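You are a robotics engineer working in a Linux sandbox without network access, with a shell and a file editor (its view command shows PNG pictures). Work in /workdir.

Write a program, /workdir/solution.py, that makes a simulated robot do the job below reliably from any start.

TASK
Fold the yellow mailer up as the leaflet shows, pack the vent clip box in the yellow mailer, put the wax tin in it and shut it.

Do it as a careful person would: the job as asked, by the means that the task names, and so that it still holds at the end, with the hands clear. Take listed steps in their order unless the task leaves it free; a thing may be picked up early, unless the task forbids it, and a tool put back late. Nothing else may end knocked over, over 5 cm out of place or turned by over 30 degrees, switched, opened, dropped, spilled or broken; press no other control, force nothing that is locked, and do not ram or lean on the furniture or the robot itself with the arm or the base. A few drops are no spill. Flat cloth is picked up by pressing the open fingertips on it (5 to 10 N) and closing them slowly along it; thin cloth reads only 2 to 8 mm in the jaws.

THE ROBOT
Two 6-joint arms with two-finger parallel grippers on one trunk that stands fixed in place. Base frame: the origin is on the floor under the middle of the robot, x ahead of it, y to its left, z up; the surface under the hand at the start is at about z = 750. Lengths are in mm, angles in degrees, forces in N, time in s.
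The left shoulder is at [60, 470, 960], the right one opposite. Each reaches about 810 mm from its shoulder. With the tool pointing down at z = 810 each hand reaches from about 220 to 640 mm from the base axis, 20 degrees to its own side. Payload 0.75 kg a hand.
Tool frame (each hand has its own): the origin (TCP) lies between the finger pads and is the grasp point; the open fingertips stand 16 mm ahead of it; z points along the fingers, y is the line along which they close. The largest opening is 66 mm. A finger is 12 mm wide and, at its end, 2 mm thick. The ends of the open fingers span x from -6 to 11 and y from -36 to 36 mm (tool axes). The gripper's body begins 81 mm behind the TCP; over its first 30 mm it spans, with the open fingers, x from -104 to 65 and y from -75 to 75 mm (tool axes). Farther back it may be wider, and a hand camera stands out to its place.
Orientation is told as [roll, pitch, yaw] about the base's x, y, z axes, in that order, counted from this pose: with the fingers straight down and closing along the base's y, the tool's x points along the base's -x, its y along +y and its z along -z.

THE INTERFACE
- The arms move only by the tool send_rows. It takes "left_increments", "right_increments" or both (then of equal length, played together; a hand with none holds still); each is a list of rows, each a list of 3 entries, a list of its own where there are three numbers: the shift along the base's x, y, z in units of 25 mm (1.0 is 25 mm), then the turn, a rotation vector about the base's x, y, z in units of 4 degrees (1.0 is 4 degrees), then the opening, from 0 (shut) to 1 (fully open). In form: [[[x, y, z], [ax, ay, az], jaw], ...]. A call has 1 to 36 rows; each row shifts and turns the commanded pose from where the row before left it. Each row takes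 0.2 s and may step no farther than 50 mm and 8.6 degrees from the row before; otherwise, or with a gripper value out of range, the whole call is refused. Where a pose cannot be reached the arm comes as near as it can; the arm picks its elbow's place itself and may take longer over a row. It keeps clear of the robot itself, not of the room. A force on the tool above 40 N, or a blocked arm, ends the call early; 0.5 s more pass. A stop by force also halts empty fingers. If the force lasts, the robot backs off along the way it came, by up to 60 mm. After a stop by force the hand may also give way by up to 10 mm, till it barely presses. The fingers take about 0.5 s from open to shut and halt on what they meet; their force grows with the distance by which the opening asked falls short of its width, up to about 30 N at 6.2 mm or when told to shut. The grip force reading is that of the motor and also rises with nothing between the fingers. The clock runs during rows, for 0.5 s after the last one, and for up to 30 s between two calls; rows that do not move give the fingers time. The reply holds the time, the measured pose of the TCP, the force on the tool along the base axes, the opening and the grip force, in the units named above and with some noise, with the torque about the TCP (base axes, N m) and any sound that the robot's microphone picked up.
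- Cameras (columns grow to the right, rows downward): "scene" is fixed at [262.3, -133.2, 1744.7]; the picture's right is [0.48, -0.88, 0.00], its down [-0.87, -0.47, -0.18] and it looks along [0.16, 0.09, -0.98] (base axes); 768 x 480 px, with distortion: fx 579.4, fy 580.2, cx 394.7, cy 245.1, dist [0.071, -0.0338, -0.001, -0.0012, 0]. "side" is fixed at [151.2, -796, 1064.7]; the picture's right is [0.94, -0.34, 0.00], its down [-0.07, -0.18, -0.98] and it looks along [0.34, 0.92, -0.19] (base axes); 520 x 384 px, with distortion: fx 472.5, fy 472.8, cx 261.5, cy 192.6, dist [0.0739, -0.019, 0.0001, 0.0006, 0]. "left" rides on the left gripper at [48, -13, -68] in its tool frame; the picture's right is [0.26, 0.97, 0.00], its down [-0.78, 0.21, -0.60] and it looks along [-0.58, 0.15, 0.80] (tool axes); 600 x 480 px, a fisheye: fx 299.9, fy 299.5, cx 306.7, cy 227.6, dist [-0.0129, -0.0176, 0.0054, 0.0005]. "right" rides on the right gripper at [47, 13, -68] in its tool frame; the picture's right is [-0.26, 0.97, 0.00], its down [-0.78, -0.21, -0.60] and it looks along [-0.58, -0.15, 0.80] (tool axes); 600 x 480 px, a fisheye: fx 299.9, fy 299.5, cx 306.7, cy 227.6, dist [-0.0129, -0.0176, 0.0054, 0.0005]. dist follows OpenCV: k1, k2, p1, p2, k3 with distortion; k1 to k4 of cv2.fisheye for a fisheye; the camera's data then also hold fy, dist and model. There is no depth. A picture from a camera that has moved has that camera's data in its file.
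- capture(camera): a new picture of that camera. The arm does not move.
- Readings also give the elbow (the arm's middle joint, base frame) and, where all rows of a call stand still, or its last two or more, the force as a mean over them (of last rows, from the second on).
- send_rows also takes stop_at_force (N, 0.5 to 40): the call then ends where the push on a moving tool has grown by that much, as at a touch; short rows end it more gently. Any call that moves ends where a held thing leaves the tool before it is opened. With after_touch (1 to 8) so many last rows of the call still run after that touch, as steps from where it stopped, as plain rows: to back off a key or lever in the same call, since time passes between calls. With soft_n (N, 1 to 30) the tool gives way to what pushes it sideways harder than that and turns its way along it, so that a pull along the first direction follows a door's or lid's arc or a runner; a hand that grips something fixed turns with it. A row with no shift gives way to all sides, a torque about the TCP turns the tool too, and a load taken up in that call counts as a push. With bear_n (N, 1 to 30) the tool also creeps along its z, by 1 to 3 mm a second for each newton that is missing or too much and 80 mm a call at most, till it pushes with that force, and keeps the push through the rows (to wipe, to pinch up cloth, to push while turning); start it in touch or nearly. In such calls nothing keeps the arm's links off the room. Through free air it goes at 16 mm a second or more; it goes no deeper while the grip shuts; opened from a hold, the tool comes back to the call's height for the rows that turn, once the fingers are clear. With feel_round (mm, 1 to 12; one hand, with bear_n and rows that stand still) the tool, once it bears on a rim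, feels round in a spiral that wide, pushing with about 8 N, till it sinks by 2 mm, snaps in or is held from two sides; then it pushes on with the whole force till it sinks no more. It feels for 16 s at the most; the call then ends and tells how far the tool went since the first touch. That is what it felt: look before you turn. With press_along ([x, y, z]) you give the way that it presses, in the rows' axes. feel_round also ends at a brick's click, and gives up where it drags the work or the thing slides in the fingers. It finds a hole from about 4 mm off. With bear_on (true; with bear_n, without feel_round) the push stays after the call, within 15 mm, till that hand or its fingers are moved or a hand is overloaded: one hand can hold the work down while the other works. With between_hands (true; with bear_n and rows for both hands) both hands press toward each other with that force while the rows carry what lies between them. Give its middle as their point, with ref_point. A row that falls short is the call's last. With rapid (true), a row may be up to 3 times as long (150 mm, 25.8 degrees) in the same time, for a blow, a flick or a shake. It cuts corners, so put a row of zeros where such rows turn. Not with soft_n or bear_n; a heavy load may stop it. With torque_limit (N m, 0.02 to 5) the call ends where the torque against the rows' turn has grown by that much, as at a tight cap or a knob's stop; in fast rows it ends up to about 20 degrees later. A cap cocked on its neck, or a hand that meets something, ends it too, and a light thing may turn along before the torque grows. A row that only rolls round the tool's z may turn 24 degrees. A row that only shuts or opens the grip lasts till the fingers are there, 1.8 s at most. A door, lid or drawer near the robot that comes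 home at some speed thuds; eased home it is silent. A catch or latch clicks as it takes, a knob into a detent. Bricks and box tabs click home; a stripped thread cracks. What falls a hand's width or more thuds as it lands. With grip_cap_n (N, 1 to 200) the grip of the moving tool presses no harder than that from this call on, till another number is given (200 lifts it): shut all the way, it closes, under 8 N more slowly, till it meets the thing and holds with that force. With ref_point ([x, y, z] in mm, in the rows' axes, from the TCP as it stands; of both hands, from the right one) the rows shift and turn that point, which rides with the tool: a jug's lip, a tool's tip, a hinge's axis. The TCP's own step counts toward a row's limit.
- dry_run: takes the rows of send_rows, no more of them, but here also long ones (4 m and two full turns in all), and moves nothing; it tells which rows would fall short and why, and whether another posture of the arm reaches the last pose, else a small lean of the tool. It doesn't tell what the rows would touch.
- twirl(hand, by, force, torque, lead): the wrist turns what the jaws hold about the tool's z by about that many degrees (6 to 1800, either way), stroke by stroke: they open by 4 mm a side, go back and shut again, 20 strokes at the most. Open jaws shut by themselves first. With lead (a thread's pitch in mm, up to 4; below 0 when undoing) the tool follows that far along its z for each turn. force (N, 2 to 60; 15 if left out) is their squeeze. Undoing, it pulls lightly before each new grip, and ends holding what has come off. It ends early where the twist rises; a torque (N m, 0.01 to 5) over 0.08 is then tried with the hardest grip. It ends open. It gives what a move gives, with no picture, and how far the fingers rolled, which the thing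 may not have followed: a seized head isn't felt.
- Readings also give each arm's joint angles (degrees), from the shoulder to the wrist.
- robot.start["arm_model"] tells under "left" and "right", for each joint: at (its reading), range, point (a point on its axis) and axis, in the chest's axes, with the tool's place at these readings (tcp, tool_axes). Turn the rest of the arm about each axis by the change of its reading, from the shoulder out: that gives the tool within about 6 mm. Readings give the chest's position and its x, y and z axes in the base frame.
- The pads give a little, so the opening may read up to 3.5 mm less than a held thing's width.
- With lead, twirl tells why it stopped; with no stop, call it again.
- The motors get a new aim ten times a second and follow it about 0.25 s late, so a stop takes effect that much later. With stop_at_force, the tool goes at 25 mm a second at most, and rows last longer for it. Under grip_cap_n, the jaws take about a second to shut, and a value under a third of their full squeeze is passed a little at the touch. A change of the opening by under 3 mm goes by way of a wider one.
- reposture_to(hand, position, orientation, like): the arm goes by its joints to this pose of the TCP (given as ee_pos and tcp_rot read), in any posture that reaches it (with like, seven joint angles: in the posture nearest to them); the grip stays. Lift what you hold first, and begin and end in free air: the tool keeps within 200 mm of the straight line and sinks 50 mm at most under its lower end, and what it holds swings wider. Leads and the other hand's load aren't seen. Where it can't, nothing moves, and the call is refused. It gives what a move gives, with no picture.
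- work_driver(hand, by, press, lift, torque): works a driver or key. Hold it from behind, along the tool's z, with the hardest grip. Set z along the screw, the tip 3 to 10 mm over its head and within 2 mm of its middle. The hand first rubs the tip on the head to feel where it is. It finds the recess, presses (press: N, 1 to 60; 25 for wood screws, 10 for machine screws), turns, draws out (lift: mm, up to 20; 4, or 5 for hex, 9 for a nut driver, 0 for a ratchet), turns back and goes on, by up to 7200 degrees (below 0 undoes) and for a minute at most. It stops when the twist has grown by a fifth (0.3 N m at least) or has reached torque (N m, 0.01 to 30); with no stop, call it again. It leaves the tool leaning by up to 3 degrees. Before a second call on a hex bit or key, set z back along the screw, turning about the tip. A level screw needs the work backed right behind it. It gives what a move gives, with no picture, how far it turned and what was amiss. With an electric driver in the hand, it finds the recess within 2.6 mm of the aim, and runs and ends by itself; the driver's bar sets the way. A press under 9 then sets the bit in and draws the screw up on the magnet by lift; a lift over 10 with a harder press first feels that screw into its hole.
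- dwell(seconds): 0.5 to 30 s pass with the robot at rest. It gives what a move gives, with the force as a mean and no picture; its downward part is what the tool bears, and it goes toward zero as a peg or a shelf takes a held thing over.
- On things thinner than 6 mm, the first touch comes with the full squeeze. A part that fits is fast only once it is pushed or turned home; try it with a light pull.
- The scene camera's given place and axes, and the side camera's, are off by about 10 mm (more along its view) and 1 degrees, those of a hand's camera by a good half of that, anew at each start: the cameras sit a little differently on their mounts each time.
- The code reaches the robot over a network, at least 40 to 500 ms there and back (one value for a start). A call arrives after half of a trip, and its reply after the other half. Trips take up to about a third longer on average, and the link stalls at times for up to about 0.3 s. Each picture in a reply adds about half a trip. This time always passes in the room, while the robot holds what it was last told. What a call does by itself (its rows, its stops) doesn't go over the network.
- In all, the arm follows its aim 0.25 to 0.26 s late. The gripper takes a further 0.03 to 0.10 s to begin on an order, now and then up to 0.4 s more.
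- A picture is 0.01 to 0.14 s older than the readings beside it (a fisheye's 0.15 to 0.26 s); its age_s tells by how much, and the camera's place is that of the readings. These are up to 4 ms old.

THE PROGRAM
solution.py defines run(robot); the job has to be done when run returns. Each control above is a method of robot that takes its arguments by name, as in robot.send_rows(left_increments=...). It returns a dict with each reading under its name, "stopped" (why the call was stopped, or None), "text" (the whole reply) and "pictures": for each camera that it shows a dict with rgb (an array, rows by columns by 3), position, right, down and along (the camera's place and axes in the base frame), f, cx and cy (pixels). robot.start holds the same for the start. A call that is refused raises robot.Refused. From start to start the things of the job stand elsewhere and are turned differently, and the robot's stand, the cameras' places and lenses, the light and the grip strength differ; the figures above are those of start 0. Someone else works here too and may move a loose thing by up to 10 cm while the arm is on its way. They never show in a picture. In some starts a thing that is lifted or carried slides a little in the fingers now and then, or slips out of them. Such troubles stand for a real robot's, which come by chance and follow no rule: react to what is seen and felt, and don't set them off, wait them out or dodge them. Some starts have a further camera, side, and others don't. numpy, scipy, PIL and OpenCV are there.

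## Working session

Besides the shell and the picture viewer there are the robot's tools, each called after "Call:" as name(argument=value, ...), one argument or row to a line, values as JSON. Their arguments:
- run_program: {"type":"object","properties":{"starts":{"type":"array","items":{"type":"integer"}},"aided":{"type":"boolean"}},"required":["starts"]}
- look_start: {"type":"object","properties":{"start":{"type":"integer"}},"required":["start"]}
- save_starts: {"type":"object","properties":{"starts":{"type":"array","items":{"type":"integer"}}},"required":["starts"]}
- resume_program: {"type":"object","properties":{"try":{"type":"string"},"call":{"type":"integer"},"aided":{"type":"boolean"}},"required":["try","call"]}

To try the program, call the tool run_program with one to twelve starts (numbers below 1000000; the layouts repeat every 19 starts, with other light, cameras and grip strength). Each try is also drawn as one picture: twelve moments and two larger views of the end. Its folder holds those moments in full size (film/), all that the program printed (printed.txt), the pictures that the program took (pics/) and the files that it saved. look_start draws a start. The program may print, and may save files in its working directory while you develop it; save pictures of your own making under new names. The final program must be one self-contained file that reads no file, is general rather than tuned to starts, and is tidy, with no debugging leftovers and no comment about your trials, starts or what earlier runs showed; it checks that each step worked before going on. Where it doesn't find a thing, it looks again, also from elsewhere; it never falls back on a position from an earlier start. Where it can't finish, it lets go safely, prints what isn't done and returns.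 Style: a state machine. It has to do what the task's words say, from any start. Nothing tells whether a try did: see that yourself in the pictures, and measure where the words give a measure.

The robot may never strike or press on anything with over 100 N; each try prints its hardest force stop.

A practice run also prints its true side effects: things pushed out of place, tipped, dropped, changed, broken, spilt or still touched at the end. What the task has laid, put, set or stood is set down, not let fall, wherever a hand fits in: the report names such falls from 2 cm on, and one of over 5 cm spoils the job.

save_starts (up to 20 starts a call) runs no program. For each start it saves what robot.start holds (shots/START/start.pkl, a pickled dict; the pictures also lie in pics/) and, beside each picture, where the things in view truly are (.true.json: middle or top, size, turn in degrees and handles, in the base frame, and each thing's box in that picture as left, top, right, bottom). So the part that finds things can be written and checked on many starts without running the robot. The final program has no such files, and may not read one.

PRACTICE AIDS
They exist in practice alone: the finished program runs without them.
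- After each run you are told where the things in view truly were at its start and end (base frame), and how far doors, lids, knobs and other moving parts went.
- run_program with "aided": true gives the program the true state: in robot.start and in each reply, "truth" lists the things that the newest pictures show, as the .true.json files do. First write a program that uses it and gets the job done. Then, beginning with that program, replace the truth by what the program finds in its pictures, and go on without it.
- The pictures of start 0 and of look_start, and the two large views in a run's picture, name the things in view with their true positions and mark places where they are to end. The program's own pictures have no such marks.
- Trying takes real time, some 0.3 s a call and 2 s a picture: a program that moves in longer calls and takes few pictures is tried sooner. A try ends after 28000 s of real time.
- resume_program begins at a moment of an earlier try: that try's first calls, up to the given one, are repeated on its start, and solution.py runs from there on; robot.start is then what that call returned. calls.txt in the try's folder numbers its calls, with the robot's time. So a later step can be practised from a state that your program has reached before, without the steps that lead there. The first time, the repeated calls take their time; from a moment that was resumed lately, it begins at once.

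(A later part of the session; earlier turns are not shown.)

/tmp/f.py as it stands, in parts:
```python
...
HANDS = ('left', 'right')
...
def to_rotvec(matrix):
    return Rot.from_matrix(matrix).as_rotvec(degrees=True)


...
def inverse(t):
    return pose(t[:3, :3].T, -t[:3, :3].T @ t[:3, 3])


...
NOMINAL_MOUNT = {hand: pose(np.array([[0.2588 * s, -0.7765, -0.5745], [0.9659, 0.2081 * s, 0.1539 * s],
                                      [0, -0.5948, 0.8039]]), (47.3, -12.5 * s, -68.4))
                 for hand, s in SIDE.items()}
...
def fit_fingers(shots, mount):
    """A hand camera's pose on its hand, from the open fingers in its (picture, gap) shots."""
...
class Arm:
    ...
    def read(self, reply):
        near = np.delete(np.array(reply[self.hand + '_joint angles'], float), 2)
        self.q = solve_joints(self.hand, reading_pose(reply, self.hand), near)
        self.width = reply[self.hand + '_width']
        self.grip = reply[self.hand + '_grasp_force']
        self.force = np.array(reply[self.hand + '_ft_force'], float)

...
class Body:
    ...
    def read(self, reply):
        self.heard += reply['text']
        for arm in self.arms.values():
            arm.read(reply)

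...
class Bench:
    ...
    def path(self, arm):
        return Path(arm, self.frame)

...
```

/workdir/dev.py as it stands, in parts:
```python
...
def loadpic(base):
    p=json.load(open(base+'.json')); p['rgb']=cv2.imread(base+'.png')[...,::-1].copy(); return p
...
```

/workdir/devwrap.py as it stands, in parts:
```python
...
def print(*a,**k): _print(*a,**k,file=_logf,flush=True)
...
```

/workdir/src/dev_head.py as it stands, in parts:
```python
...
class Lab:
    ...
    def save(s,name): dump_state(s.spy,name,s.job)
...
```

View /workdir/pics/m1.png

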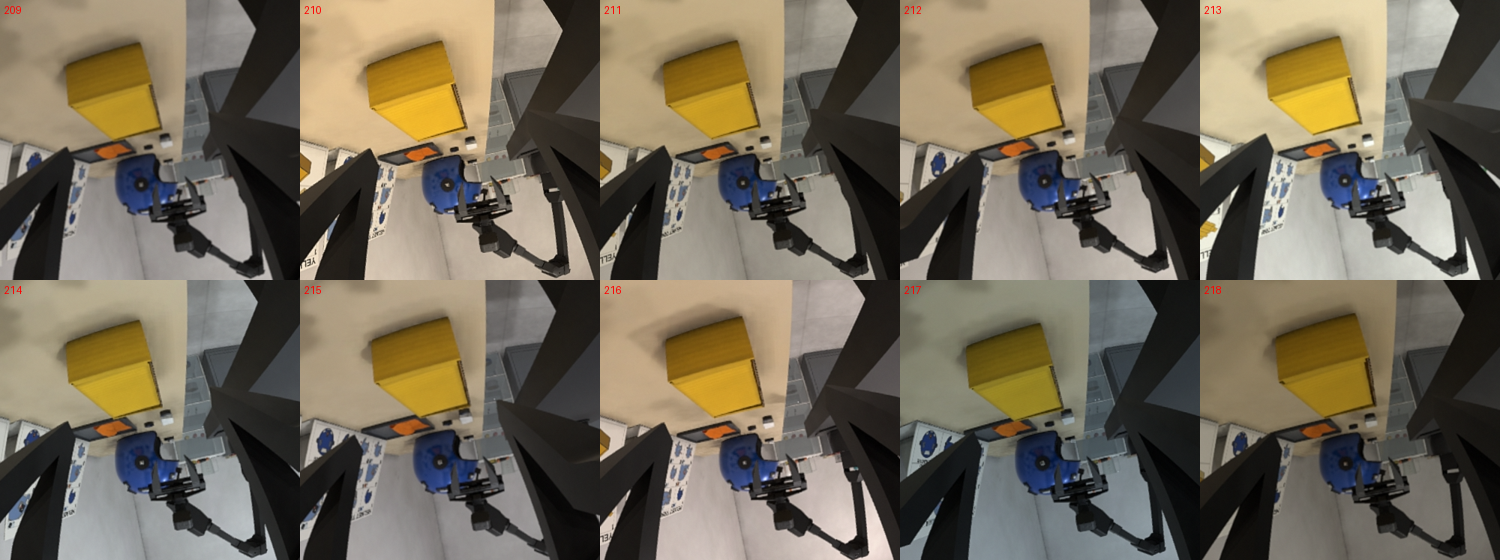

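```bash
cd /workdir; sed -n '/^def fit_blank/,/^def finger_section/p' prog/40_calib.py; cat pg.py | head -30; ls runs/069_start210/pics/*.png | sed 's/.*\///' | head -36 | tr '\n' ' '
```

```text
def fit_blank(picture, camera):
    """Refine a camera's pose in the flat blank's frame. Gives it with the edge points that fit."""
    lens = Lens(picture)
    points, outwards = outline_samples()
    rgb = smoothed(picture, 0.7)
    chroma, value = rgb[..., 1] - rgb[..., 2], rgb.max(2)
    dark, edges = 0.31 * np.percentile(value, 80), None
    for reach in (30, 20, 12, 6, 3, 3):
        p, n = edge_normals(lens, inverse(camera), points, np.cross(outwards, Z), outwards)
        c, v = profiles(chroma, p, n, reach), profiles(value, p, n, reach)
        pure = c / (v + 10)
        allowed = (pure[:, 4:-16] > 0.4) & (pure[:, 18:-2] < 0.33) & (v[:, 20:] > dark)
        offset, good = strongest_step(c[:, 8:-12] - c[:, 12:-8], allowed, reach, 10)
        if good.sum() < 30:
            return camera, None
        edges = (points[good], (p + n * offset[:, None])[good], n[good])
        damping = 0.15 if reach > 6 else 0.02
        fit = least_squares(lambda x: np.r_[edge_errors(lens, inverse(camera @ nudge(x)), *edges), x * damping],
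                            np.zeros(6), loss='soft_l1' if reach > 6 else 'cauchy', f_scale=max(0.5, reach / 8))
        camera = camera @ nudge(fit.x)
    close = np.abs(edge_errors(lens, inverse(camera), *edges)) < 1.0
    return camera, tuple(part[close] for part in edges) if close.sum() >= 60 else None


FINGER_X = 3.5      # the middle of a fingertip along the tool's x


def finger_section(gap, side, back):
# offline: load the program parts and the dev helpers
import glob as _g
for _f in sorted(_g.glob('/workdir/prog/[0-9]*.py')): exec(compile(open(_f).read(),_f,'exec'))
_d=open('/workdir/dev.py').read(); exec(_d[_d.index('\n'):])
_d=open('/workdir/geom.py').read(); exec(_d[_d.index('from scipy.spatial import'):].replace('def draw(','def draw3(').replace('return draw(','return draw3(').replace('def clear(','def gclear(').replace('fmt(clear(','fmt(gclear('))
_d=open('/workdir/src/dev_head.py').read(); exec(_d[_d.index('TNAME='):_d.index('class Spy')])
import time
def overlay(fit,H=320):
    out=[]; poses,pts=SKIN.shape(*fit.state(fit.x))
    for v,s in zip(fit.views,fit.shifts(fit.x)):
        d=v.draw(poses,pts,s); im=(np.dstack([v.yellow*v.known,d,(1-v.known)*.7])*255).clip(0,255).astype(np.uint8)
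        ys,xs=np.nonzero(d>.5)
        if len(ys): im=im[max(0,ys.min()-15):ys.max()+15,max(0,xs.min()-15):xs.max()+15]
        k=min(H*1.25/im.shape[1],H/im.shape[0]); out.append(cv2.resize(im,None,fx=k,fy=k))
    return out
def rundir(r): return sorted(glob.glob('/workdir/runs/%s'%(r if '_' in r else r+'*')))[-1]
def recs(r,kind): return [x for x in pickle.load(open(rundir(r)+'/rec.pkl','rb')) if x['kind']==kind]
def callpic(r,call):
    d=rundir(r); calls=[l.split() for l in open(d+'/calls.txt')]
    fs=sorted(glob.glob(d+'/pics/*.png'),key=lambda f:int(os.path.basename(f).split('_')[0])); fs=[f for f in fs if not os.path.basename(f).startswith('000')]
    caps=[int(c[0]) for c in calls if c[-1]=='capture']
    return loadpic(fs[caps.index(call)-len(caps)][:-4])
def views_of(r,rec): return [View(callpic(r,rec['call']-2+k),c) for k,c in enumerate(rec['cameras'])]
000_left.png 000_right.png 000_scene.png 000_side.png 002_scene.png 004_left.png 007_left.png 009_left.png 012_left.png 014_left.png 019_scene.png 021_left.png 024_left.png 026_left.png 029_left.png 031_left.png 036_scene.png 038_left.png 041_left.png 043_left.png 046_left.png 048_left.png 053_scene.png 055_left.png 058_left.png 060_left.png 063_left.png 065_left.png 070_right.png 072_right.png 075_right.png 077_right.png 080_right.png 082_scene.png 083_scene.png 084_scene.png 
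```

```bash
cd /workdir; cat > q1.py <<'EOF'
# finger-fit share for the calibration shots of runs
exec(open('pg.py').read())
import sys
np.set_printoptions(precision=1,suppress=True)
def groups(r,h):
    fs=sorted(glob.glob(r+'/pics/*.png'),key=lambda f:int(os.path.basename(f).split('_')[0]))[:60]; out=[]; cur=[]
    for f in fs:
        if os.path.basename(f).startswith('000'): continue
        if f.endswith(h+'.png'): cur.append(f)
        else:
            if len(cur)==5: out.append(cur)
            cur=[]
    return out
if __name__=='__main__':
  for r in sorted(sum((glob.glob('runs/'+a+'*') for a in sys.argv[1:]),[])):
    o=r[5:8]+'/'+r.split('start')[1]
    for h in HANDS:
        for g in groups(r,h):
            m,sh=fit_fingers([(loadpic(f[:-4]),65.8) for f in g],NOMINAL_MOUNT[h]); d=inverse(NOMINAL_MOUNT[h])@m
            o+=' %s %.2f'%(h[0],sh)+(str(np.r_[d[:3,3],to_rotvec(d[:3,:3])]) if sh<.7 or '210' in r else '')
    print(o)
EOF
python3 q1.py 069 061; python3 - <<'EOF'
from PIL import Image
W=Image.new('RGB',(1500,400))
for k,n in enumerate((4,9,14)): W.paste(Image.open('/workdir/runs/069_start210/pics/%03d_left.png'%n).resize((500,400)),(k*500,0))
W.save('/workdir/pics/m1.png')
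EOF
```

```text
061/114 l 0.98 r 0.95
061/115 l 0.96 r 0.96
061/116 l 0.98 r 0.98
061/118 l 0.99 l 0.99 l 0.99 r 0.99 r 0.99 r 0.99
061/122 l 0.98 r 1.00
061/123 l 0.97 r 0.99
061/125 l 0.98 r 0.98
061/128 l 0.98 r 0.97
061/129 l 0.99 r 0.96
061/131 l 0.99 r 0.96
061/132 l 0.97 r 0.97
069/209 l 0.98 r 0.98
069/210 l 0.99[-0.4  1.6 -1.8  0.  -0.3  0. ] l 0.99[-0.4  1.6 -1.8  0.  -0.3  0. ] l 0.99[-0.4  1.6 -1.8  0.  -0.3  0. ] l 1.00[-0.4  1.6 -1.8  0.  -0.3  0. ] r 0.96[-3.2 -0.4  6.5  0.2 -0.6  0.3]
069/211 l 0.96 r 0.98
069/212 l 0.98 r 0.96
069/213 l 0.99 r 0.94
069/214 l 0.98 r 0.98
069/215 l 0.90 r 0.98
069/216 l 0.99 r 0.98
069/217 l 0.98 r 0.99
069/218 l 0.99 r 0.96
```

View /workdir/pics/m1.png

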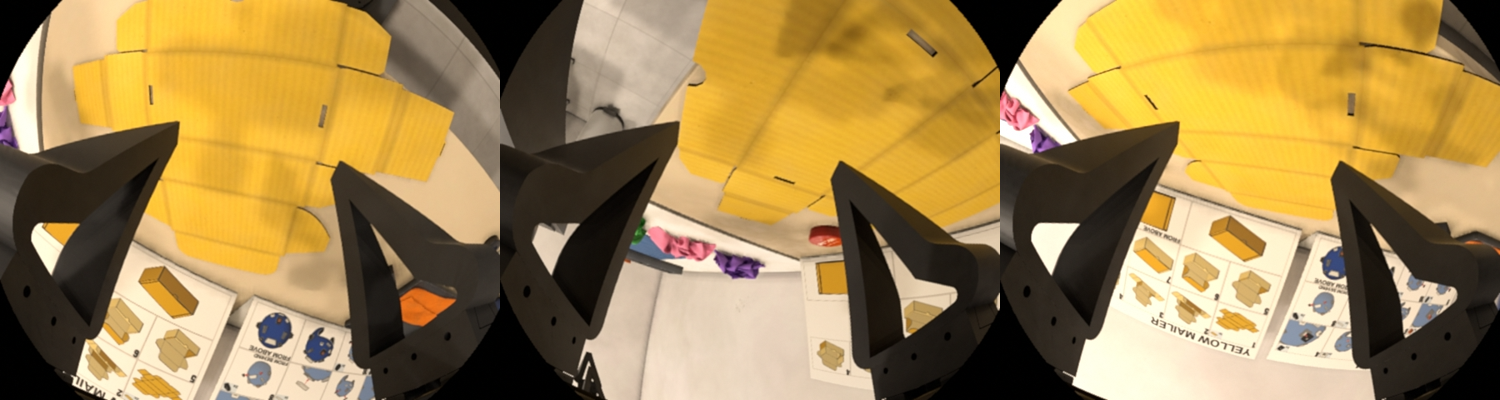

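```bash
cd /workdir && cmp solution.py final_069.py && wc -l solution.py && cat prog/40_calib.py && cat q1.py && cat pg.py
```

```text
2289 solution.py


# ---------------------------------------------------------------- the flat blank and the fingers in pictures

NOMINAL_MOUNT = {hand: pose(np.array([[0.2588 * s, -0.7765, -0.5745], [0.9659, 0.2081 * s, 0.1539 * s],
                                      [0, -0.5948, 0.8039]]), (47.3, -12.5 * s, -68.4))
                 for hand, s in SIDE.items()}
# Half of the blank's outline (u away from the robot, v to the left), from the middle of its floor.
HALF_OUTLINE = np.array([
    (-95, 0), (-96.5, 5.5), (-100, 8.8), (-105.1, 10), (-105.1, 90), (-103, 91), (-103, 107.5), (-87.7, 132),
    (-54, 132), (-50.5, 128.7), (-47.7, 132), (-47.7, 152.4), (-44, 152.4), (-41, 216.2), (41, 216.2),
    (44, 152.4), (47.7, 152.4), (47.7, 132), (50.5, 128.7), (54, 132), (87.7, 132), (103, 107.5), (104, 90),
    (109.4, 82), (112.3, 93.6), (118.9, 105.1), (134, 121.5), (146.8, 132), (171.7, 132), (188.9, 82), (195.4, 82),
    (195.4, 76.7), (234, 76.7), (242, 74.6), (247.4, 69), (249.4, 61), (249.4, 0)])
BLANK = np.r_[HALF_OUTLINE, HALF_OUTLINE[::-1] * (1, -1)]
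WORKSPACE = (160, 700, -480, 480)


def nudge(x):
    """A small motion from a shift (mm) and a rotation vector (degrees)."""
    return pose(from_rotvec(x[3:6]), x[:3])


def outline_samples():
    """Points on the blank's upper outline, with their outward directions."""
    points, normals = [], []
    for a, b in zip(HALF_OUTLINE[:-1], HALF_OUTLINE[1:]):
        length = np.linalg.norm(b - a)
        if length >= 12:
            d = (b - a) / length
            for t in np.linspace(3, length - 3, max(2, int(length / 4))):
                for s in (1, -1):
                    points.append((a[0] + d[0] * t, s * (a[1] + d[1] * t), CARD))
                    normals.append((-d[1], s * d[0], 0))
    return np.array(points), np.array(normals)


def purity(rgb):
    """About 0.5 on the yellow card, 0.2 on the table and 0 on grey."""
    return (rgb[..., :2].min(-1) - rgb[..., 2]) / (rgb[..., :2].max(-1) + 10)


def smoothed(picture, sigma):
    return cv2.GaussianBlur(picture['rgb'].astype(np.float32), (0, 0), sigma)


def disc(radius):
    return cv2.getStructuringElement(cv2.MORPH_ELLIPSE, (2 * radius + 1, 2 * radius + 1))


def top_view(lens, camera, image, box, height, cell):
    """An image laid onto a level plane; rows run along the base's x, columns along its y."""
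    xs, ys = np.arange(box[0], box[1], cell), np.arange(box[2], box[3], cell)
    grid = np.stack(list(np.meshgrid(xs, ys, indexing='ij')) + [np.full((len(xs), len(ys)), height)], -1)
    pixels = lens.project(apply(inverse(camera), grid)).astype(np.float32)
    return cv2.remap(image, pixels[..., 0], pixels[..., 1], cv2.INTER_LINEAR)


def match_outline(seen, box, cell, outline, yaws, rim):
    """The place (x, y, yaw) where an outline best fits a top view that is 1 on the thing, and the score."""
    half = int((np.linalg.norm(outline, axis=1).max() + rim) / cell) + 1
    seen = cv2.copyMakeBorder(seen.astype(np.float32), half, half, half, half, cv2.BORDER_CONSTANT)
    best = (-np.inf, None)
    for yaw in yaws:
        corners = (outline @ turn(Z, yaw)[:2, :2].T / cell + half + 0.375)[:, ::-1]
        fine = cv2.fillPoly(np.zeros((8 * half + 4,) * 2, np.float32), [np.round(corners * 4).astype(np.int32)], 1.0)
        shape = cv2.resize(fine, (2 * half + 1,) * 2, interpolation=cv2.INTER_AREA)
        ring = cv2.dilate(shape, disc(round(rim / cell))) - shape
        _, score, _, at = cv2.minMaxLoc(cv2.matchTemplate(seen, (shape - ring) / shape.sum(), cv2.TM_CCORR))
        if score > best[0]:
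            best = (score, np.array([box[0] + at[1] * cell, box[2] + at[0] * cell, yaw]))
    return best[1], best[0]


def search_blank(picture, camera):
    """The flat blank's rough place and how well it matches (0 to 1)."""
    yellow = (purity(smoothed(picture, 0.8)) > 0.38).astype(np.float32)
    seen = top_view(Lens(picture), camera, yellow, WORKSPACE, TABLE + CARD, 4.0)
    return match_outline(seen, WORKSPACE, 4.0, BLANK, range(-60, 61, 2), 16)


def edge_normals(lens, to_camera, points, tangents, outwards):
    """Pixels of edge points and the edges' normals there, pointing outward."""
    p = lens.project(apply(to_camera, points))
    t = lens.project(apply(to_camera, points + 0.5 * tangents)) - p
    o = lens.project(apply(to_camera, points + 0.5 * outwards)) - p
    n = np.stack([t[:, 1], -t[:, 0]], 1) / np.maximum(np.linalg.norm(t, axis=1, keepdims=True), 1e-9)
    return p, n * np.where((n * o).sum(1) < 0, -1.0, 1.0)[:, None]


def profiles(image, p, n, reach):
    """The image along each normal, in half pixels, from reach + 5 pixels inside to as far outside."""
    at = (p[:, None] + n[:, None] * np.arange(-reach - 5, reach + 5.01, 0.5)[None, :, None]).astype(np.float32)
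    return cv2.remap(image, at[..., 0], at[..., 1], cv2.INTER_LINEAR)


def strongest_step(drop, allowed, reach, least):
    """Where along each profile the allowed drop is greatest (pixels), and whether it is a clear one."""
    rows = np.arange(len(drop))
    k = np.clip((drop * allowed).argmax(1), 1, drop.shape[1] - 2)
    a, b, c = drop[rows, k - 1], drop[rows, k], drop[rows, k + 1]
    good = (b > least) & allowed[rows, k] & (b >= a) & (b >= c)
    return k / 2 - reach + 0.25 * (a - c) / np.minimum(a - 2 * b + c, -1e-3), good


def edge_errors(lens, to_camera, points, pixels, normals):
    return ((lens.project(apply(to_camera, points)) - pixels) * normals).sum(1)


def fit_blank(picture, camera):
    """Refine a camera's pose in the flat blank's frame. Gives it with the edge points that fit."""
    lens = Lens(picture)
    points, outwards = outline_samples()
    rgb = smoothed(picture, 0.7)
    chroma, value = rgb[..., 1] - rgb[..., 2], rgb.max(2)
    dark, edges = 0.31 * np.percentile(value, 80), None
    for reach in (30, 20, 12, 6, 3, 3):
        p, n = edge_normals(lens, inverse(camera), points, np.cross(outwards, Z), outwards)
        c, v = profiles(chroma, p, n, reach), profiles(value, p, n, reach)
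        pure = c / (v + 10)
        allowed = (pure[:, 4:-16] > 0.4) & (pure[:, 18:-2] < 0.33) & (v[:, 20:] > dark)
        offset, good = strongest_step(c[:, 8:-12] - c[:, 12:-8], allowed, reach, 10)
        if good.sum() < 30:
            return camera, None
        edges = (points[good], (p + n * offset[:, None])[good], n[good])
        damping = 0.15 if reach > 6 else 0.02
        fit = least_squares(lambda x: np.r_[edge_errors(lens, inverse(camera @ nudge(x)), *edges), x * damping],
                            np.zeros(6), loss='soft_l1' if reach > 6 else 'cauchy', f_scale=max(0.5, reach / 8))
        camera = camera @ nudge(fit.x)
    close = np.abs(edge_errors(lens, inverse(camera), *edges)) < 1.0
    return camera, tuple(part[close] for part in edges) if close.sum() >= 60 else None


FINGER_X = 3.5      # the middle of a fingertip along the tool's x


def finger_section(gap, side, back):
    """The four corners of a finger, so many mm back from its tip."""
    x0, x1 = FINGER_X - 4.95 - 0.344 * back, FINGER_X + 4.95 + 0.21 * back
    y0, y1 = gap / 2 - 0.13 + 0.091 * back, gap / 2 + 1.46 + 0.407 * back
    return np.array([(x, side * y, TIP - back) for x, y in ((x0, y0), (x1, y0), (x1, y1), (x0, y1))])


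def finger_outline(gap, eye):
    """Points, tangents and outward directions on both fingers' outlines as seen from eye."""
    samples = []
    for side in (1, -1):
        corners = np.r_[finger_section(gap, side, 0), finger_section(gap, side, 32)]
        for i, j in [(k, (k + 1) % 4) for k in range(4)] + [(k, k + 4) for k in range(4)]:
            a, b = corners[i], corners[j]
            beside = (corners - eye) @ unit(np.cross(a - eye, b - eye))
            length = np.linalg.norm(b - a)
            if length > 5 and (beside.min() > -1e-3 or beside.max() < 1e-3):
                for t in np.linspace(1.5 / length, 1 - 1.5 / length, 8 if length < 15 else 14):
                    point = a + (b - a) * t
                    samples.append((point, (b - a) / length, unit(point - corners.mean(0))))
    return [np.array(part) for part in zip(*samples)]


def fit_fingers(shots, mount):
    """A hand camera's pose on its hand, from the open fingers in its (picture, gap) shots."""
    lens = Lens(shots[0][0])
    values = [smoothed(picture, 0.7)[..., :2].mean(2) for picture, _ in shots]
    dark, x = 0.36 * np.percentile(values, 80), np.zeros(6)
    for reach in (30, 30, 20, 12, 6, 3, 3):
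        found = []
        for value, (_, gap) in zip(values, shots):
            camera = mount @ nudge(x)
            points, tangents, outwards = finger_outline(gap, camera[:3, 3])
            p, n = edge_normals(lens, inverse(camera), points, tangents, outwards)
            v = profiles(value, p, n, reach)
            allowed = (v[:, :-20] < dark) & (v[:, 2:-18] < dark)
            offset, good = strongest_step(v[:, 12:-8] - v[:, 8:-12], allowed, reach, 12)
            found.append((points[good], (p + n * offset[:, None])[good], n[good]))
        edges = [np.concatenate(part) for part in zip(*found)]
        weights = np.array([0.1, 0.1, 0.1, 3, 3, 3])
        x = least_squares(lambda x: np.r_[edge_errors(lens, inverse(mount @ nudge(x)), *edges), x * weights], x,
                          loss='soft_l1' if reach > 6 else 'cauchy', f_scale=max(0.5, reach / 10)).x
    close = np.abs(edge_errors(lens, inverse(mount @ nudge(x)), *edges)) < 1.0
    return mount @ nudge(x), close.sum() / (len(shots) * len(points))


def solve_calibration(views, mounts, place):
    """Joint offsets, hand camera mounts and the blank's place from views of (hand, joints, camera in blank)."""
    def unpack(x):
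        parts = {}
        for k, hand in enumerate(HANDS):
            own = x[3 + 12 * k:15 + 12 * k]
            parts[hand] = (own[:6], about((0, 0, TIP), unit(own[9:] + 1e-9), np.linalg.norm(own[9:]))
                           @ pose(None, own[6:9]) @ mounts[hand])
        return flat_pose(*x[:3]), parts

    def errors(x):
        frame, parts = unpack(x)
        out = []
        for hand, q, seen in views:
            bias, mount = parts[hand]
            read, true = tool_pose(hand, q + bias), frame @ seen @ inverse(mount)
            out.append(np.r_[(true[:3, 3] - read[:3, 3]) / 1.0, to_rotvec(true[:3, :3] @ read[:3, :3].T) / 0.3])
        return np.array(out)

    spread = np.r_[50, 50, 10, np.tile([0.8, 0.7, 1.0, 2, 2, 2, 0.2, 0.2, 0.2, 0.5, 0.5, 0.5], 2)]
    first = np.r_[place, np.zeros(24)]
    x = least_squares(lambda x: np.r_[errors(x).ravel(), (x - first) / spread], first, loss='soft_l1', f_scale=2).x
    return unpack(x) + (errors(x),)
# finger-fit share for the calibration shots of runs
exec(open('pg.py').read())
import sys
np.set_printoptions(precision=1,suppress=True)
def groups(r,h):
    fs=sorted(glob.glob(r+'/pics/*.png'),key=lambda f:int(os.path.basename(f).split('_')[0]))[:60]; out=[]; cur=[]
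    for f in fs:
        if os.path.basename(f).startswith('000'): continue
        if f.endswith(h+'.png'): cur.append(f)
        else:
            if len(cur)==5: out.append(cur)
            cur=[]
    return out
if __name__=='__main__':
  for r in sorted(sum((glob.glob('runs/'+a+'*') for a in sys.argv[1:]),[])):
    o=r[5:8]+'/'+r.split('start')[1]
    for h in HANDS:
        for g in groups(r,h):
            m,sh=fit_fingers([(loadpic(f[:-4]),65.8) for f in g],NOMINAL_MOUNT[h]); d=inverse(NOMINAL_MOUNT[h])@m
            o+=' %s %.2f'%(h[0],sh)+(str(np.r_[d[:3,3],to_rotvec(d[:3,:3])]) if sh<.7 or '210' in r else '')
    print(o)
# offline: load the program parts and the dev helpers
import glob as _g
for _f in sorted(_g.glob('/workdir/prog/[0-9]*.py')): exec(compile(open(_f).read(),_f,'exec'))
_d=open('/workdir/dev.py').read(); exec(_d[_d.index('\n'):])
_d=open('/workdir/geom.py').read(); exec(_d[_d.index('from scipy.spatial import'):].replace('def draw(','def draw3(').replace('return draw(','return draw3(').replace('def clear(','def gclear(').replace('fmt(clear(','fmt(gclear('))
_d=open('/workdir/src/dev_head.py').read(); exec(_d[_d.index('TNAME='):_d.index('class Spy')])
import time
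def overlay(fit,H=320):
    out=[]; poses,pts=SKIN.shape(*fit.state(fit.x))
    for v,s in zip(fit.views,fit.shifts(fit.x)):
        d=v.draw(poses,pts,s); im=(np.dstack([v.yellow*v.known,d,(1-v.known)*.7])*255).clip(0,255).astype(np.uint8)
        ys,xs=np.nonzero(d>.5)
        if len(ys): im=im[max(0,ys.min()-15):ys.max()+15,max(0,xs.min()-15):xs.max()+15]
        k=min(H*1.25/im.shape[1],H/im.shape[0]); out.append(cv2.resize(im,None,fx=k,fy=k))
    return out
def rundir(r): return sorted(glob.glob('/workdir/runs/%s'%(r if '_' in r else r+'*')))[-1]
def recs(r,kind): return [x for x in pickle.load(open(rundir(r)+'/rec.pkl','rb')) if x['kind']==kind]
def callpic(r,call):
    d=rundir(r); calls=[l.split() for l in open(d+'/calls.txt')]
    fs=sorted(glob.glob(d+'/pics/*.png'),key=lambda f:int(os.path.basename(f).split('_')[0])); fs=[f for f in fs if not os.path.basename(f).startswith('000')]
    caps=[int(c[0]) for c in calls if c[-1]=='capture']
    return loadpic(fs[caps.index(call)-len(caps)][:-4])
def views_of(r,rec): return [View(callpic(r,rec['call']-2+k),c) for k,c in enumerate(rec['cameras'])]
```

```bash
cd /workdir && cat prog/70_bench.py && ls runs | tail -30
```

```text
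# ---------------------------------------------------------------- knowing where things are

class Bench:
    """The robot at its table: what it knows of the mailer and the things, and its ways of looking."""

    def __init__(self, robot):
        self.body = Body(robot)
        self.left, self.right = self.arms = tuple(self.body.arms[hand] for hand in HANDS)
        self.frame = self.home = self.scene = self.table = None
        self.angles = dict.fromkeys(CREASES, 0.0)
        self.slack = {}         # creases that may have sprung since the last look, and by about how much
        self.guesses = []       # ways in which the last step may have left them
        self.locked = ()        # walls that the sides hold upright
        self.holding = {}       # for each hand that holds the mailer: how it holds it
        self.carried = None     # the thing in a hand, that hand's arm, and the pose in which it took the thing

    def path(self, arm):
        return Path(arm, self.frame)

    def other(self, arm):
        return self.left if arm is self.right else self.right

    def park(self, x=290, y=340):
        self.body.move(*(Path(arm).swing(pose(DOWN, (x, y * arm.side, 1050)), gap=FULL_GAP) for arm in self.arms))

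    def rest(self, *arms, place=REST):
        """Take hands to where they wait beside the mailer and look at it."""
        self.body.move(*(Path(arm, self.home).swing(place, gap=FULL_GAP) for arm in arms))

    def find_blank(self):
        """The flat blank's rough place, and the scene picture with its camera's pose in the blank's frame."""
        for x, y in ((290, 340), (250, 480), (330, 430)):
            self.park(x, y)
            picture = self.body.picture('scene')
            place, score = search_blank(picture, camera_pose(picture))
            camera, edges = fit_blank(picture, inverse(flat_pose(*place)) @ camera_pose(picture))
            if score > 0.8 and edges:
                return place, picture, camera
        raise Trouble('the flat mailer is not seen')

    def calibrate(self):
        """Measure the arms' and cameras' errors against the flat blank."""
        place, scene_picture, scene = self.find_blank()
        above = flat_pose(place[0], np.clip(place[1], -70, 70), place[2] / 2)
        views, mounts = [], {}
        for arm in self.arms:
            shots = []
            for at, along, camera_side in (((20, -70, 150), (0, 0.2, -1), (-1, 0, 0)),
                                           ((30, -60, 90), (0.3, 0.7, -1), (-1, 0, 0)),
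                                           ((-10, -40, 80), (0.1, 0.5, -1), (-0.3, -1, 0)),
                                           ((-20, -90, 80), (0.1, -0.1, -1), (-0.5, -1, 0)),
                                           ((0, -70, 90), (0.6, 0.3, -1), (-1, -0.3, 0))):
                self.body.move(Path(arm, above).to(pose(facing(along, camera_side), at)).wait(1))
                shots.append((self.body.picture(arm.hand), arm.width, arm.q))
            self.body.move(Path(arm).to(pose(DOWN, (290, 340 * arm.side, 1000))))
            mounts[arm.hand], share = fit_fingers([shot[:2] for shot in shots], NOMINAL_MOUNT[arm.hand])
            for picture, _, q in shots:
                seen, edges = fit_blank(picture, inverse(flat_pose(*place)) @ tool_pose(arm.hand, q) @ mounts[arm.hand])
                if edges:
                    views.append((arm.hand, q, seen))
            if share < 0.6 or sum(view[0] == arm.hand for view in views) < 3:
                raise Trouble('the %s camera could not be measured' % arm.hand)
        frame, parts, errors = solve_calibration(views, mounts, place)
        self.note('calib', np.abs(errors).max(0), len(views), parts['left'][0], parts['right'][0])
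        again = fit_blank(self.body.picture('scene'), scene)[0]
        if np.abs(errors).max() > 5 or np.linalg.norm(apply(again @ inverse(scene), np.zeros(3))) > 1.5:
            raise Trouble('the views of the flat mailer do not agree')
        for arm in self.arms:
            arm.bias, arm.mount = parts[arm.hand]
        self.frame, self.scene = frame, frame @ scene
        self.table = Table(scene_picture, self.scene, frame)
        if self.table.edge is None:
            raise Trouble("the table's edge is not seen")
        self.home = flat_pose(self.table.edge + 95, np.clip(frame[1, 3], -10, 30), 0)

    def expect(self, angles, slack=25, *others):
        """Note where creases should stand now, or may else; a wide slack has the next look try their whole range."""
        self.angles.update(angles)
        self.slack.update(dict.fromkeys(angles, slack))
        self.guesses += [angles, *others] if others else []

    def best_fit(self, views):
        fits = [Fit(views, self.frame, self.angles, self.slack).settle()]
        if fits[0].share < 0.65:
            fits.append(Fit(views, self.frame, self.angles, self.slack))
            fits[1].search(views[0])
            fits[1].settle()
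        best = max(fits, key=lambda fit: fit.merit)
        for guess in self.guesses:
            slack = {**self.slack, **dict.fromkeys(guess, 7)}
            fits.append(Fit(views, best.state(best.x)[0], {**self.angles, **guess}, slack).settle())
        return max(fits, key=lambda fit: fit.merit)

    def look(self):
        """Measure the mailer's place and its slack creases with the scene camera and both hand cameras."""
        for shift in ((0, -40, 20), (15, -20, 80), None):
            views = [View(self.body.picture('scene'), self.scene)]
            views += [View(self.body.picture(arm.hand), arm.camera) for arm in self.arms]
            fit = self.best_fit(views)
            self.seen(fit)
            if fit.share > 0.5 and fit.count > 80 and fit.doubt[:2].max() < 2:
                self.frame, self.angles = fit.state(fit.x)
                self.slack, self.guesses = {name: min(slack, 6) for name, slack in self.slack.items()}, []
                return
            idle = [arm for arm in self.arms if arm.hand not in self.holding]
            if shift is None or not idle:
                raise Trouble('the mailer is not seen as expected')
            self.rest(*idle, place=moved(shift, LID_VIEW))

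    def spot(self, thing, arm, near, foot=TABLE, reach=120, least=0.65):
        """A thing's place as a hand's camera sees it near a point, or None."""
        picture = self.body.picture(arm.hand)
        fingers = finger_mask(picture, arm.mount, arm.width)
        place = thing.find(picture, arm.camera, around(near, reach), foot, fingers, least)
        self.spotted(thing, place, arm.hand)
        return place

    def find(self, thing):
        """A thing's place on the table: from above, else with the hands elsewhere, else with their cameras."""
        area = (self.table.edge + 15, 620, -420, 420)
        for x, y in ((None, None), (290, 340), (250, 480)):
            if x:
                self.park(x, y)
            place = thing.find(self.body.picture('scene'), self.scene, area, TABLE)
            self.spotted(thing, place, 'scene')
            if place is not None:
                return place
        for arm in self.arms:
            for x, y in ((330, 260), (450, 260), (300, 120)):
                self.body.move(Path(arm).to(pose(DOWN, (x, y * arm.side, 1030))))
                place = self.spot(thing, arm, (x + 70, y * arm.side), reach=150, least=thing.least)
                if place is not None:
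                    self.park()
                    return place
            self.park()
        raise Trouble('the %s is not seen' % thing.name)

    def note(self, *words): pass
    def seen(self, fit): pass
    def spotted(self, thing, place, camera): pass
    def see(self, *a, **k): pass
064_start125
065_start115
065_start116
065_start122
065_start123
065_start125
066_start115
066_start116
066_start122
066_start123
066_start125
067_start115
067_start116
067_start122
067_start123
067_start125
068_start115
068_start116
068_start122
068_start125
069_start209
069_start210
069_start211
069_start212
069_start213
069_start214
069_start215
069_start216
069_start217
069_start218
```

```bash
cd /workdir && head -40 runs/069_start210/calls.txt | cut -c1-200; ls runs/069_start210/pics | head -50; cat runs/069_start210/pics/004_left.json; head -20 runs/069_start210/printed.txt | cut -c1-200; sed -n 1,200p prog/50_motion.py
```

```text
1 2.5 s send_rows
2 2.7 s capture
3 7.4 s send_rows
4 7.6 s capture
5 9.7 s send_rows
6 9.8 s capture
7 13.8 s send_rows
8 13.9 s capture
9 16.5 s send_rows
10 16.6 s capture
11 20.0 s send_rows
12 20.1 s capture
13 24.0 s send_rows
14 27.2 s send_rows
15 28.3 s send_rows
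16 28.4 s capture
17 33.1 s send_rows
18 33.2 s capture
19 35.3 s send_rows
20 35.5 s capture
21 39.4 s send_rows
22 39.7 s capture
23 42.3 s send_rows
24 42.4 s capture
25 45.8 s send_rows
26 45.9 s capture
27 49.7 s send_rows
28 53.0 s send_rows
29 54.1 s send_rows
30 54.2 s capture
31 58.9 s send_rows
32 59.0 s capture
33 61.2 s send_rows
34 61.3 s capture
35 65.3 s send_rows
36 65.4 s capture
37 68.0 s send_rows
38 68.1 s capture
39 71.5 s send_rows
40 71.7 s capture
000_left.json
000_left.png
000_right.json
000_right.png
000_scene.json
000_scene.png
000_side.json
000_side.png
002_scene.json
002_scene.png
004_left.json
004_left.png
007_left.json
007_left.png
009_left.json
009_left.png
012_left.json
012_left.png
014_left.json
014_left.png
019_scene.json
019_scene.png
021_left.json
021_left.png
024_left.json
024_left.png
026_left.json
026_left.png
029_left.json
029_left.png
031_left.json
031_left.png
036_scene.json
036_scene.png
038_left.json
038_left.png
041_left.json
041_left.png
043_left.json
043_left.png
046_left.json
046_left.png
048_left.json
048_left.png
053_scene.json
053_scene.png
055_left.json
055_left.png
058_left.json
058_left.png
{"position": [269.6, 40.1, 970.8], "right": [-0.409, 0.8928, -0.1883], "down": [0.7115, 0.4413, 0.5468], "along": [0.5712, 0.0897, -0.8158], "f": 299.9, "cx": 306.7, "cy": 227.6, "fy": 299.5, "dist": [-0.0129, -0.0176, 0.0054, 0.0005], "model": "fisheye", "age_s": 0.182}While finding the mailer: the left camera could not be measured.
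While finding the mailer: the left camera could not be measured.
While finding the mailer: the left camera could not be measured.
The mailer is folded, packed and shut.


# ---------------------------------------------------------------- moving the arms

FULL_GAP = 66.0
NO_PUSH = (0, 0, 0)
MIRROR = np.diag([1.0, -1.0, 1.0, 1.0])
SAG = np.array([0, 0.148, 0.125, 0.5, 0.45, 0.3])          # degrees per N m of weight
PLAY = np.array([0.15, 0.19, 0.15, 0.14, 0.17, 0.08])      # degrees a joint trails by friction
PLAY_BY_LOAD = np.array([0, 0.078, 0.07, 0.1, 0.2, 0])
STIFFNESS = np.array([1.5, 4.6, 4.0, 0.5, 1.5, 0.5])       # N m per degree


class Trouble(Exception):
    """A step could not be done."""


class Refusal(Trouble):
    """The robot would not make a move."""


class Arm:
    """One arm: its true pose from the readings, and commands that make up for sag and friction."""

    def __init__(self, hand, reply):
        self.hand = hand
        self.side = SIDE[hand]
        self.bias = np.zeros(6)
        self.mount = NOMINAL_MOUNT[hand]
        self.gap = FULL_GAP
        self.read(reply)
        self.reset()

    def read(self, reply):
        near = np.delete(np.array(reply[self.hand + '_joint angles'], float), 2)
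        self.q = solve_joints(self.hand, reading_pose(reply, self.hand), near)
        self.width = reply[self.hand + '_width']
        self.grip = reply[self.hand + '_grasp_force']
        self.force = np.array(reply[self.hand + '_ft_force'], float)

    def halt(self):
        """Aim at where the arm is."""
        self.goal = self.q.copy()
        self.trail = np.zeros(6)
        self.push = np.zeros(3)

    def reset(self):
        """The robot itself has set its command to where the arm is."""
        self.halt()
        self.sent = self.command(self.q, self.trail, self.push)

    @property
    def tool(self):
        return tool_pose(self.hand, self.q + self.bias)

    @property
    def aim(self):
        return tool_pose(self.hand, self.goal + self.bias)

    @property
    def lag(self):
        return np.linalg.norm(self.tool[:3, 3] - self.aim[:3, 3])

    @property
    def camera(self):
        return self.tool @ self.mount

    def command(self, q, trail, push):
        weight = weight_torques(self.hand, q)
        torque = jacobian(self.hand, q)[:3].T @ push * (0.18 / math.pi)
        return q + SAG * weight + trail * (PLAY + PLAY_BY_LOAD * np.abs(weight)) + torque / STIFFNESS

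    def rows(self, steps, free):
        """Rows for steps of (true pose, gap in mm, push in N)."""
        rows = []
        last = self.q if free else self.goal
        before = tool_pose(self.hand, self.sent)
        for target, self.gap, self.push in steps:
            self.goal = solve_joints(self.hand, target, self.goal + self.bias) - self.bias
            self.trail = np.clip(self.trail + (self.goal - last) / 0.12, -1, 1)
            last = self.goal
            self.sent = self.command(self.goal, self.trail, self.push)
            after = tool_pose(self.hand, self.sent)
            excess = max(np.divide(apart(before, after), (45, 8)))
            if excess > 1:
                after = between(before, after, 1 / excess)
                self.sent = solve_joints(self.hand, after, self.sent)
            rows.append([((after[:3, 3] - before[:3, 3]) / 25).tolist(),
                         (to_rotvec(after[:3, :3] @ before[:3, :3].T) / 4).tolist(),
                         float(np.clip(self.gap / FULL_GAP, 0, 1))])
            before = after
        return rows

    def learn(self):
        """After a move through free air, what is left of the error is put down to the command."""
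        self.sent = self.sent + 0.7 * (self.q - self.goal)


class Path:
    """Steps for one arm, one for each row, built up from where the arm was last sent.

    With a frame, poses and pushes are given in it, written for the right hand and mirrored for the left.
    """

    def __init__(self, arm, frame=None):
        self.arm = arm
        self.flip = MIRROR if frame is not None and arm.side > 0 else np.eye(4)
        self.frame = np.eye(4) if frame is None else frame @ self.flip
        self.end, self.gap, self.push = arm.aim, arm.gap, arm.push
        self.steps = []

    def placed(self, local):
        return self.frame @ local @ self.flip

    def local(self, placed):
        return inverse(self.frame) @ placed @ self.flip

    @property
    def here(self):
        return self.local(self.end)

    @property
    def reached(self):
        return self.local(self.arm.tool)

    def to(self, target=None, gap=None, push=None, speed=25.0, rows=1):
        target = self.end if target is None else self.placed(target)
        gap = self.gap if gap is None else gap
        push = self.push if push is None else self.frame[:3, :3] @ np.asarray(push, float)
        length, angle = apart(self.end, target)
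        count = max(rows, math.ceil(length / speed), math.ceil(angle / min(5.5, 1.0 + speed / 2)))
        for k in range(1, count + 1):
            t = k / count
            self.steps.append((between(self.end, target, t), self.gap + (gap - self.gap) * t,
                               self.push + (push - self.push) * t))
        self.end, self.gap, self.push = target, gap, push
        return self

    def swing(self, target, gap=None):
        """Go to a pose joint by joint."""
        poses = sweep(self.arm.hand, self.end, self.placed(target))
        return self.through(map(self.local, poses), gap=gap, push=NO_PUSH, speed=30)

    def by(self, shift, **options):
        return self.to(pose(None, shift) @ self.here, **options)

    def through(self, targets, **options):
        for target in targets:
            self.to(target, **options)
        return self

    def wait(self, rows):
        self.steps += [(self.end, self.gap, self.push)] * rows
        return self


class Body:
    """The robot's two arms and its cameras."""

    def __init__(self, robot):
        self.robot = robot
        self.arms = {hand: Arm(hand, robot.start) for hand in HANDS}
        self.heard = ''

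    def read(self, reply):
        self.heard += reply['text']
        for arm in self.arms.values():
            arm.read(reply)

    def send(self, *paths, free=False):
        """Play the paths together. Free paths touch nothing, so their errors can be learnt from."""
        count = max(len(path.steps) for path in paths)
        arms = [path.wait(count - len(path.steps)).arm for path in paths]
        first = 0
        while first < count:
            before = [dict(vars(arm)) for arm in arms]
            rows = {path.arm.hand + '_increments': path.arm.rows(path.steps[first:first + 36], free and first == 0)
                    for path in paths}
            try:
                reply = self.robot.send_rows(**rows)
            except self.robot.Refused as refusal:
                for arm, state in zip(arms, before):
                    vars(arm).update(state)
                raise Refusal('a move was refused (%s)' % refusal)
            self.read(reply)
            short = max(map(float, re.findall(r'short by ([\d.]+) mm', reply['text'])), default=0.0)
            if reply['stopped'] or short > 6:
                for arm in self.arms.values() if reply['stopped'] else arms:
                    arm.reset()
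                if 'left the tool' not in (reply['stopped'] or ''):
                    raise Trouble('a move was stopped' if reply['stopped'] else 'a pose was out of reach')
                first += max(1, int(re.search(r'row (\d+)', reply['stopped']).group(1)))
            elif max(arm.lag for arm in arms) > (25 if free else 60):
                for arm in arms:
                    arm.halt()
                raise Trouble('a hand did not get there')
            else:
                first += 36
        for arm in arms if free else ():
            arm.learn()
```

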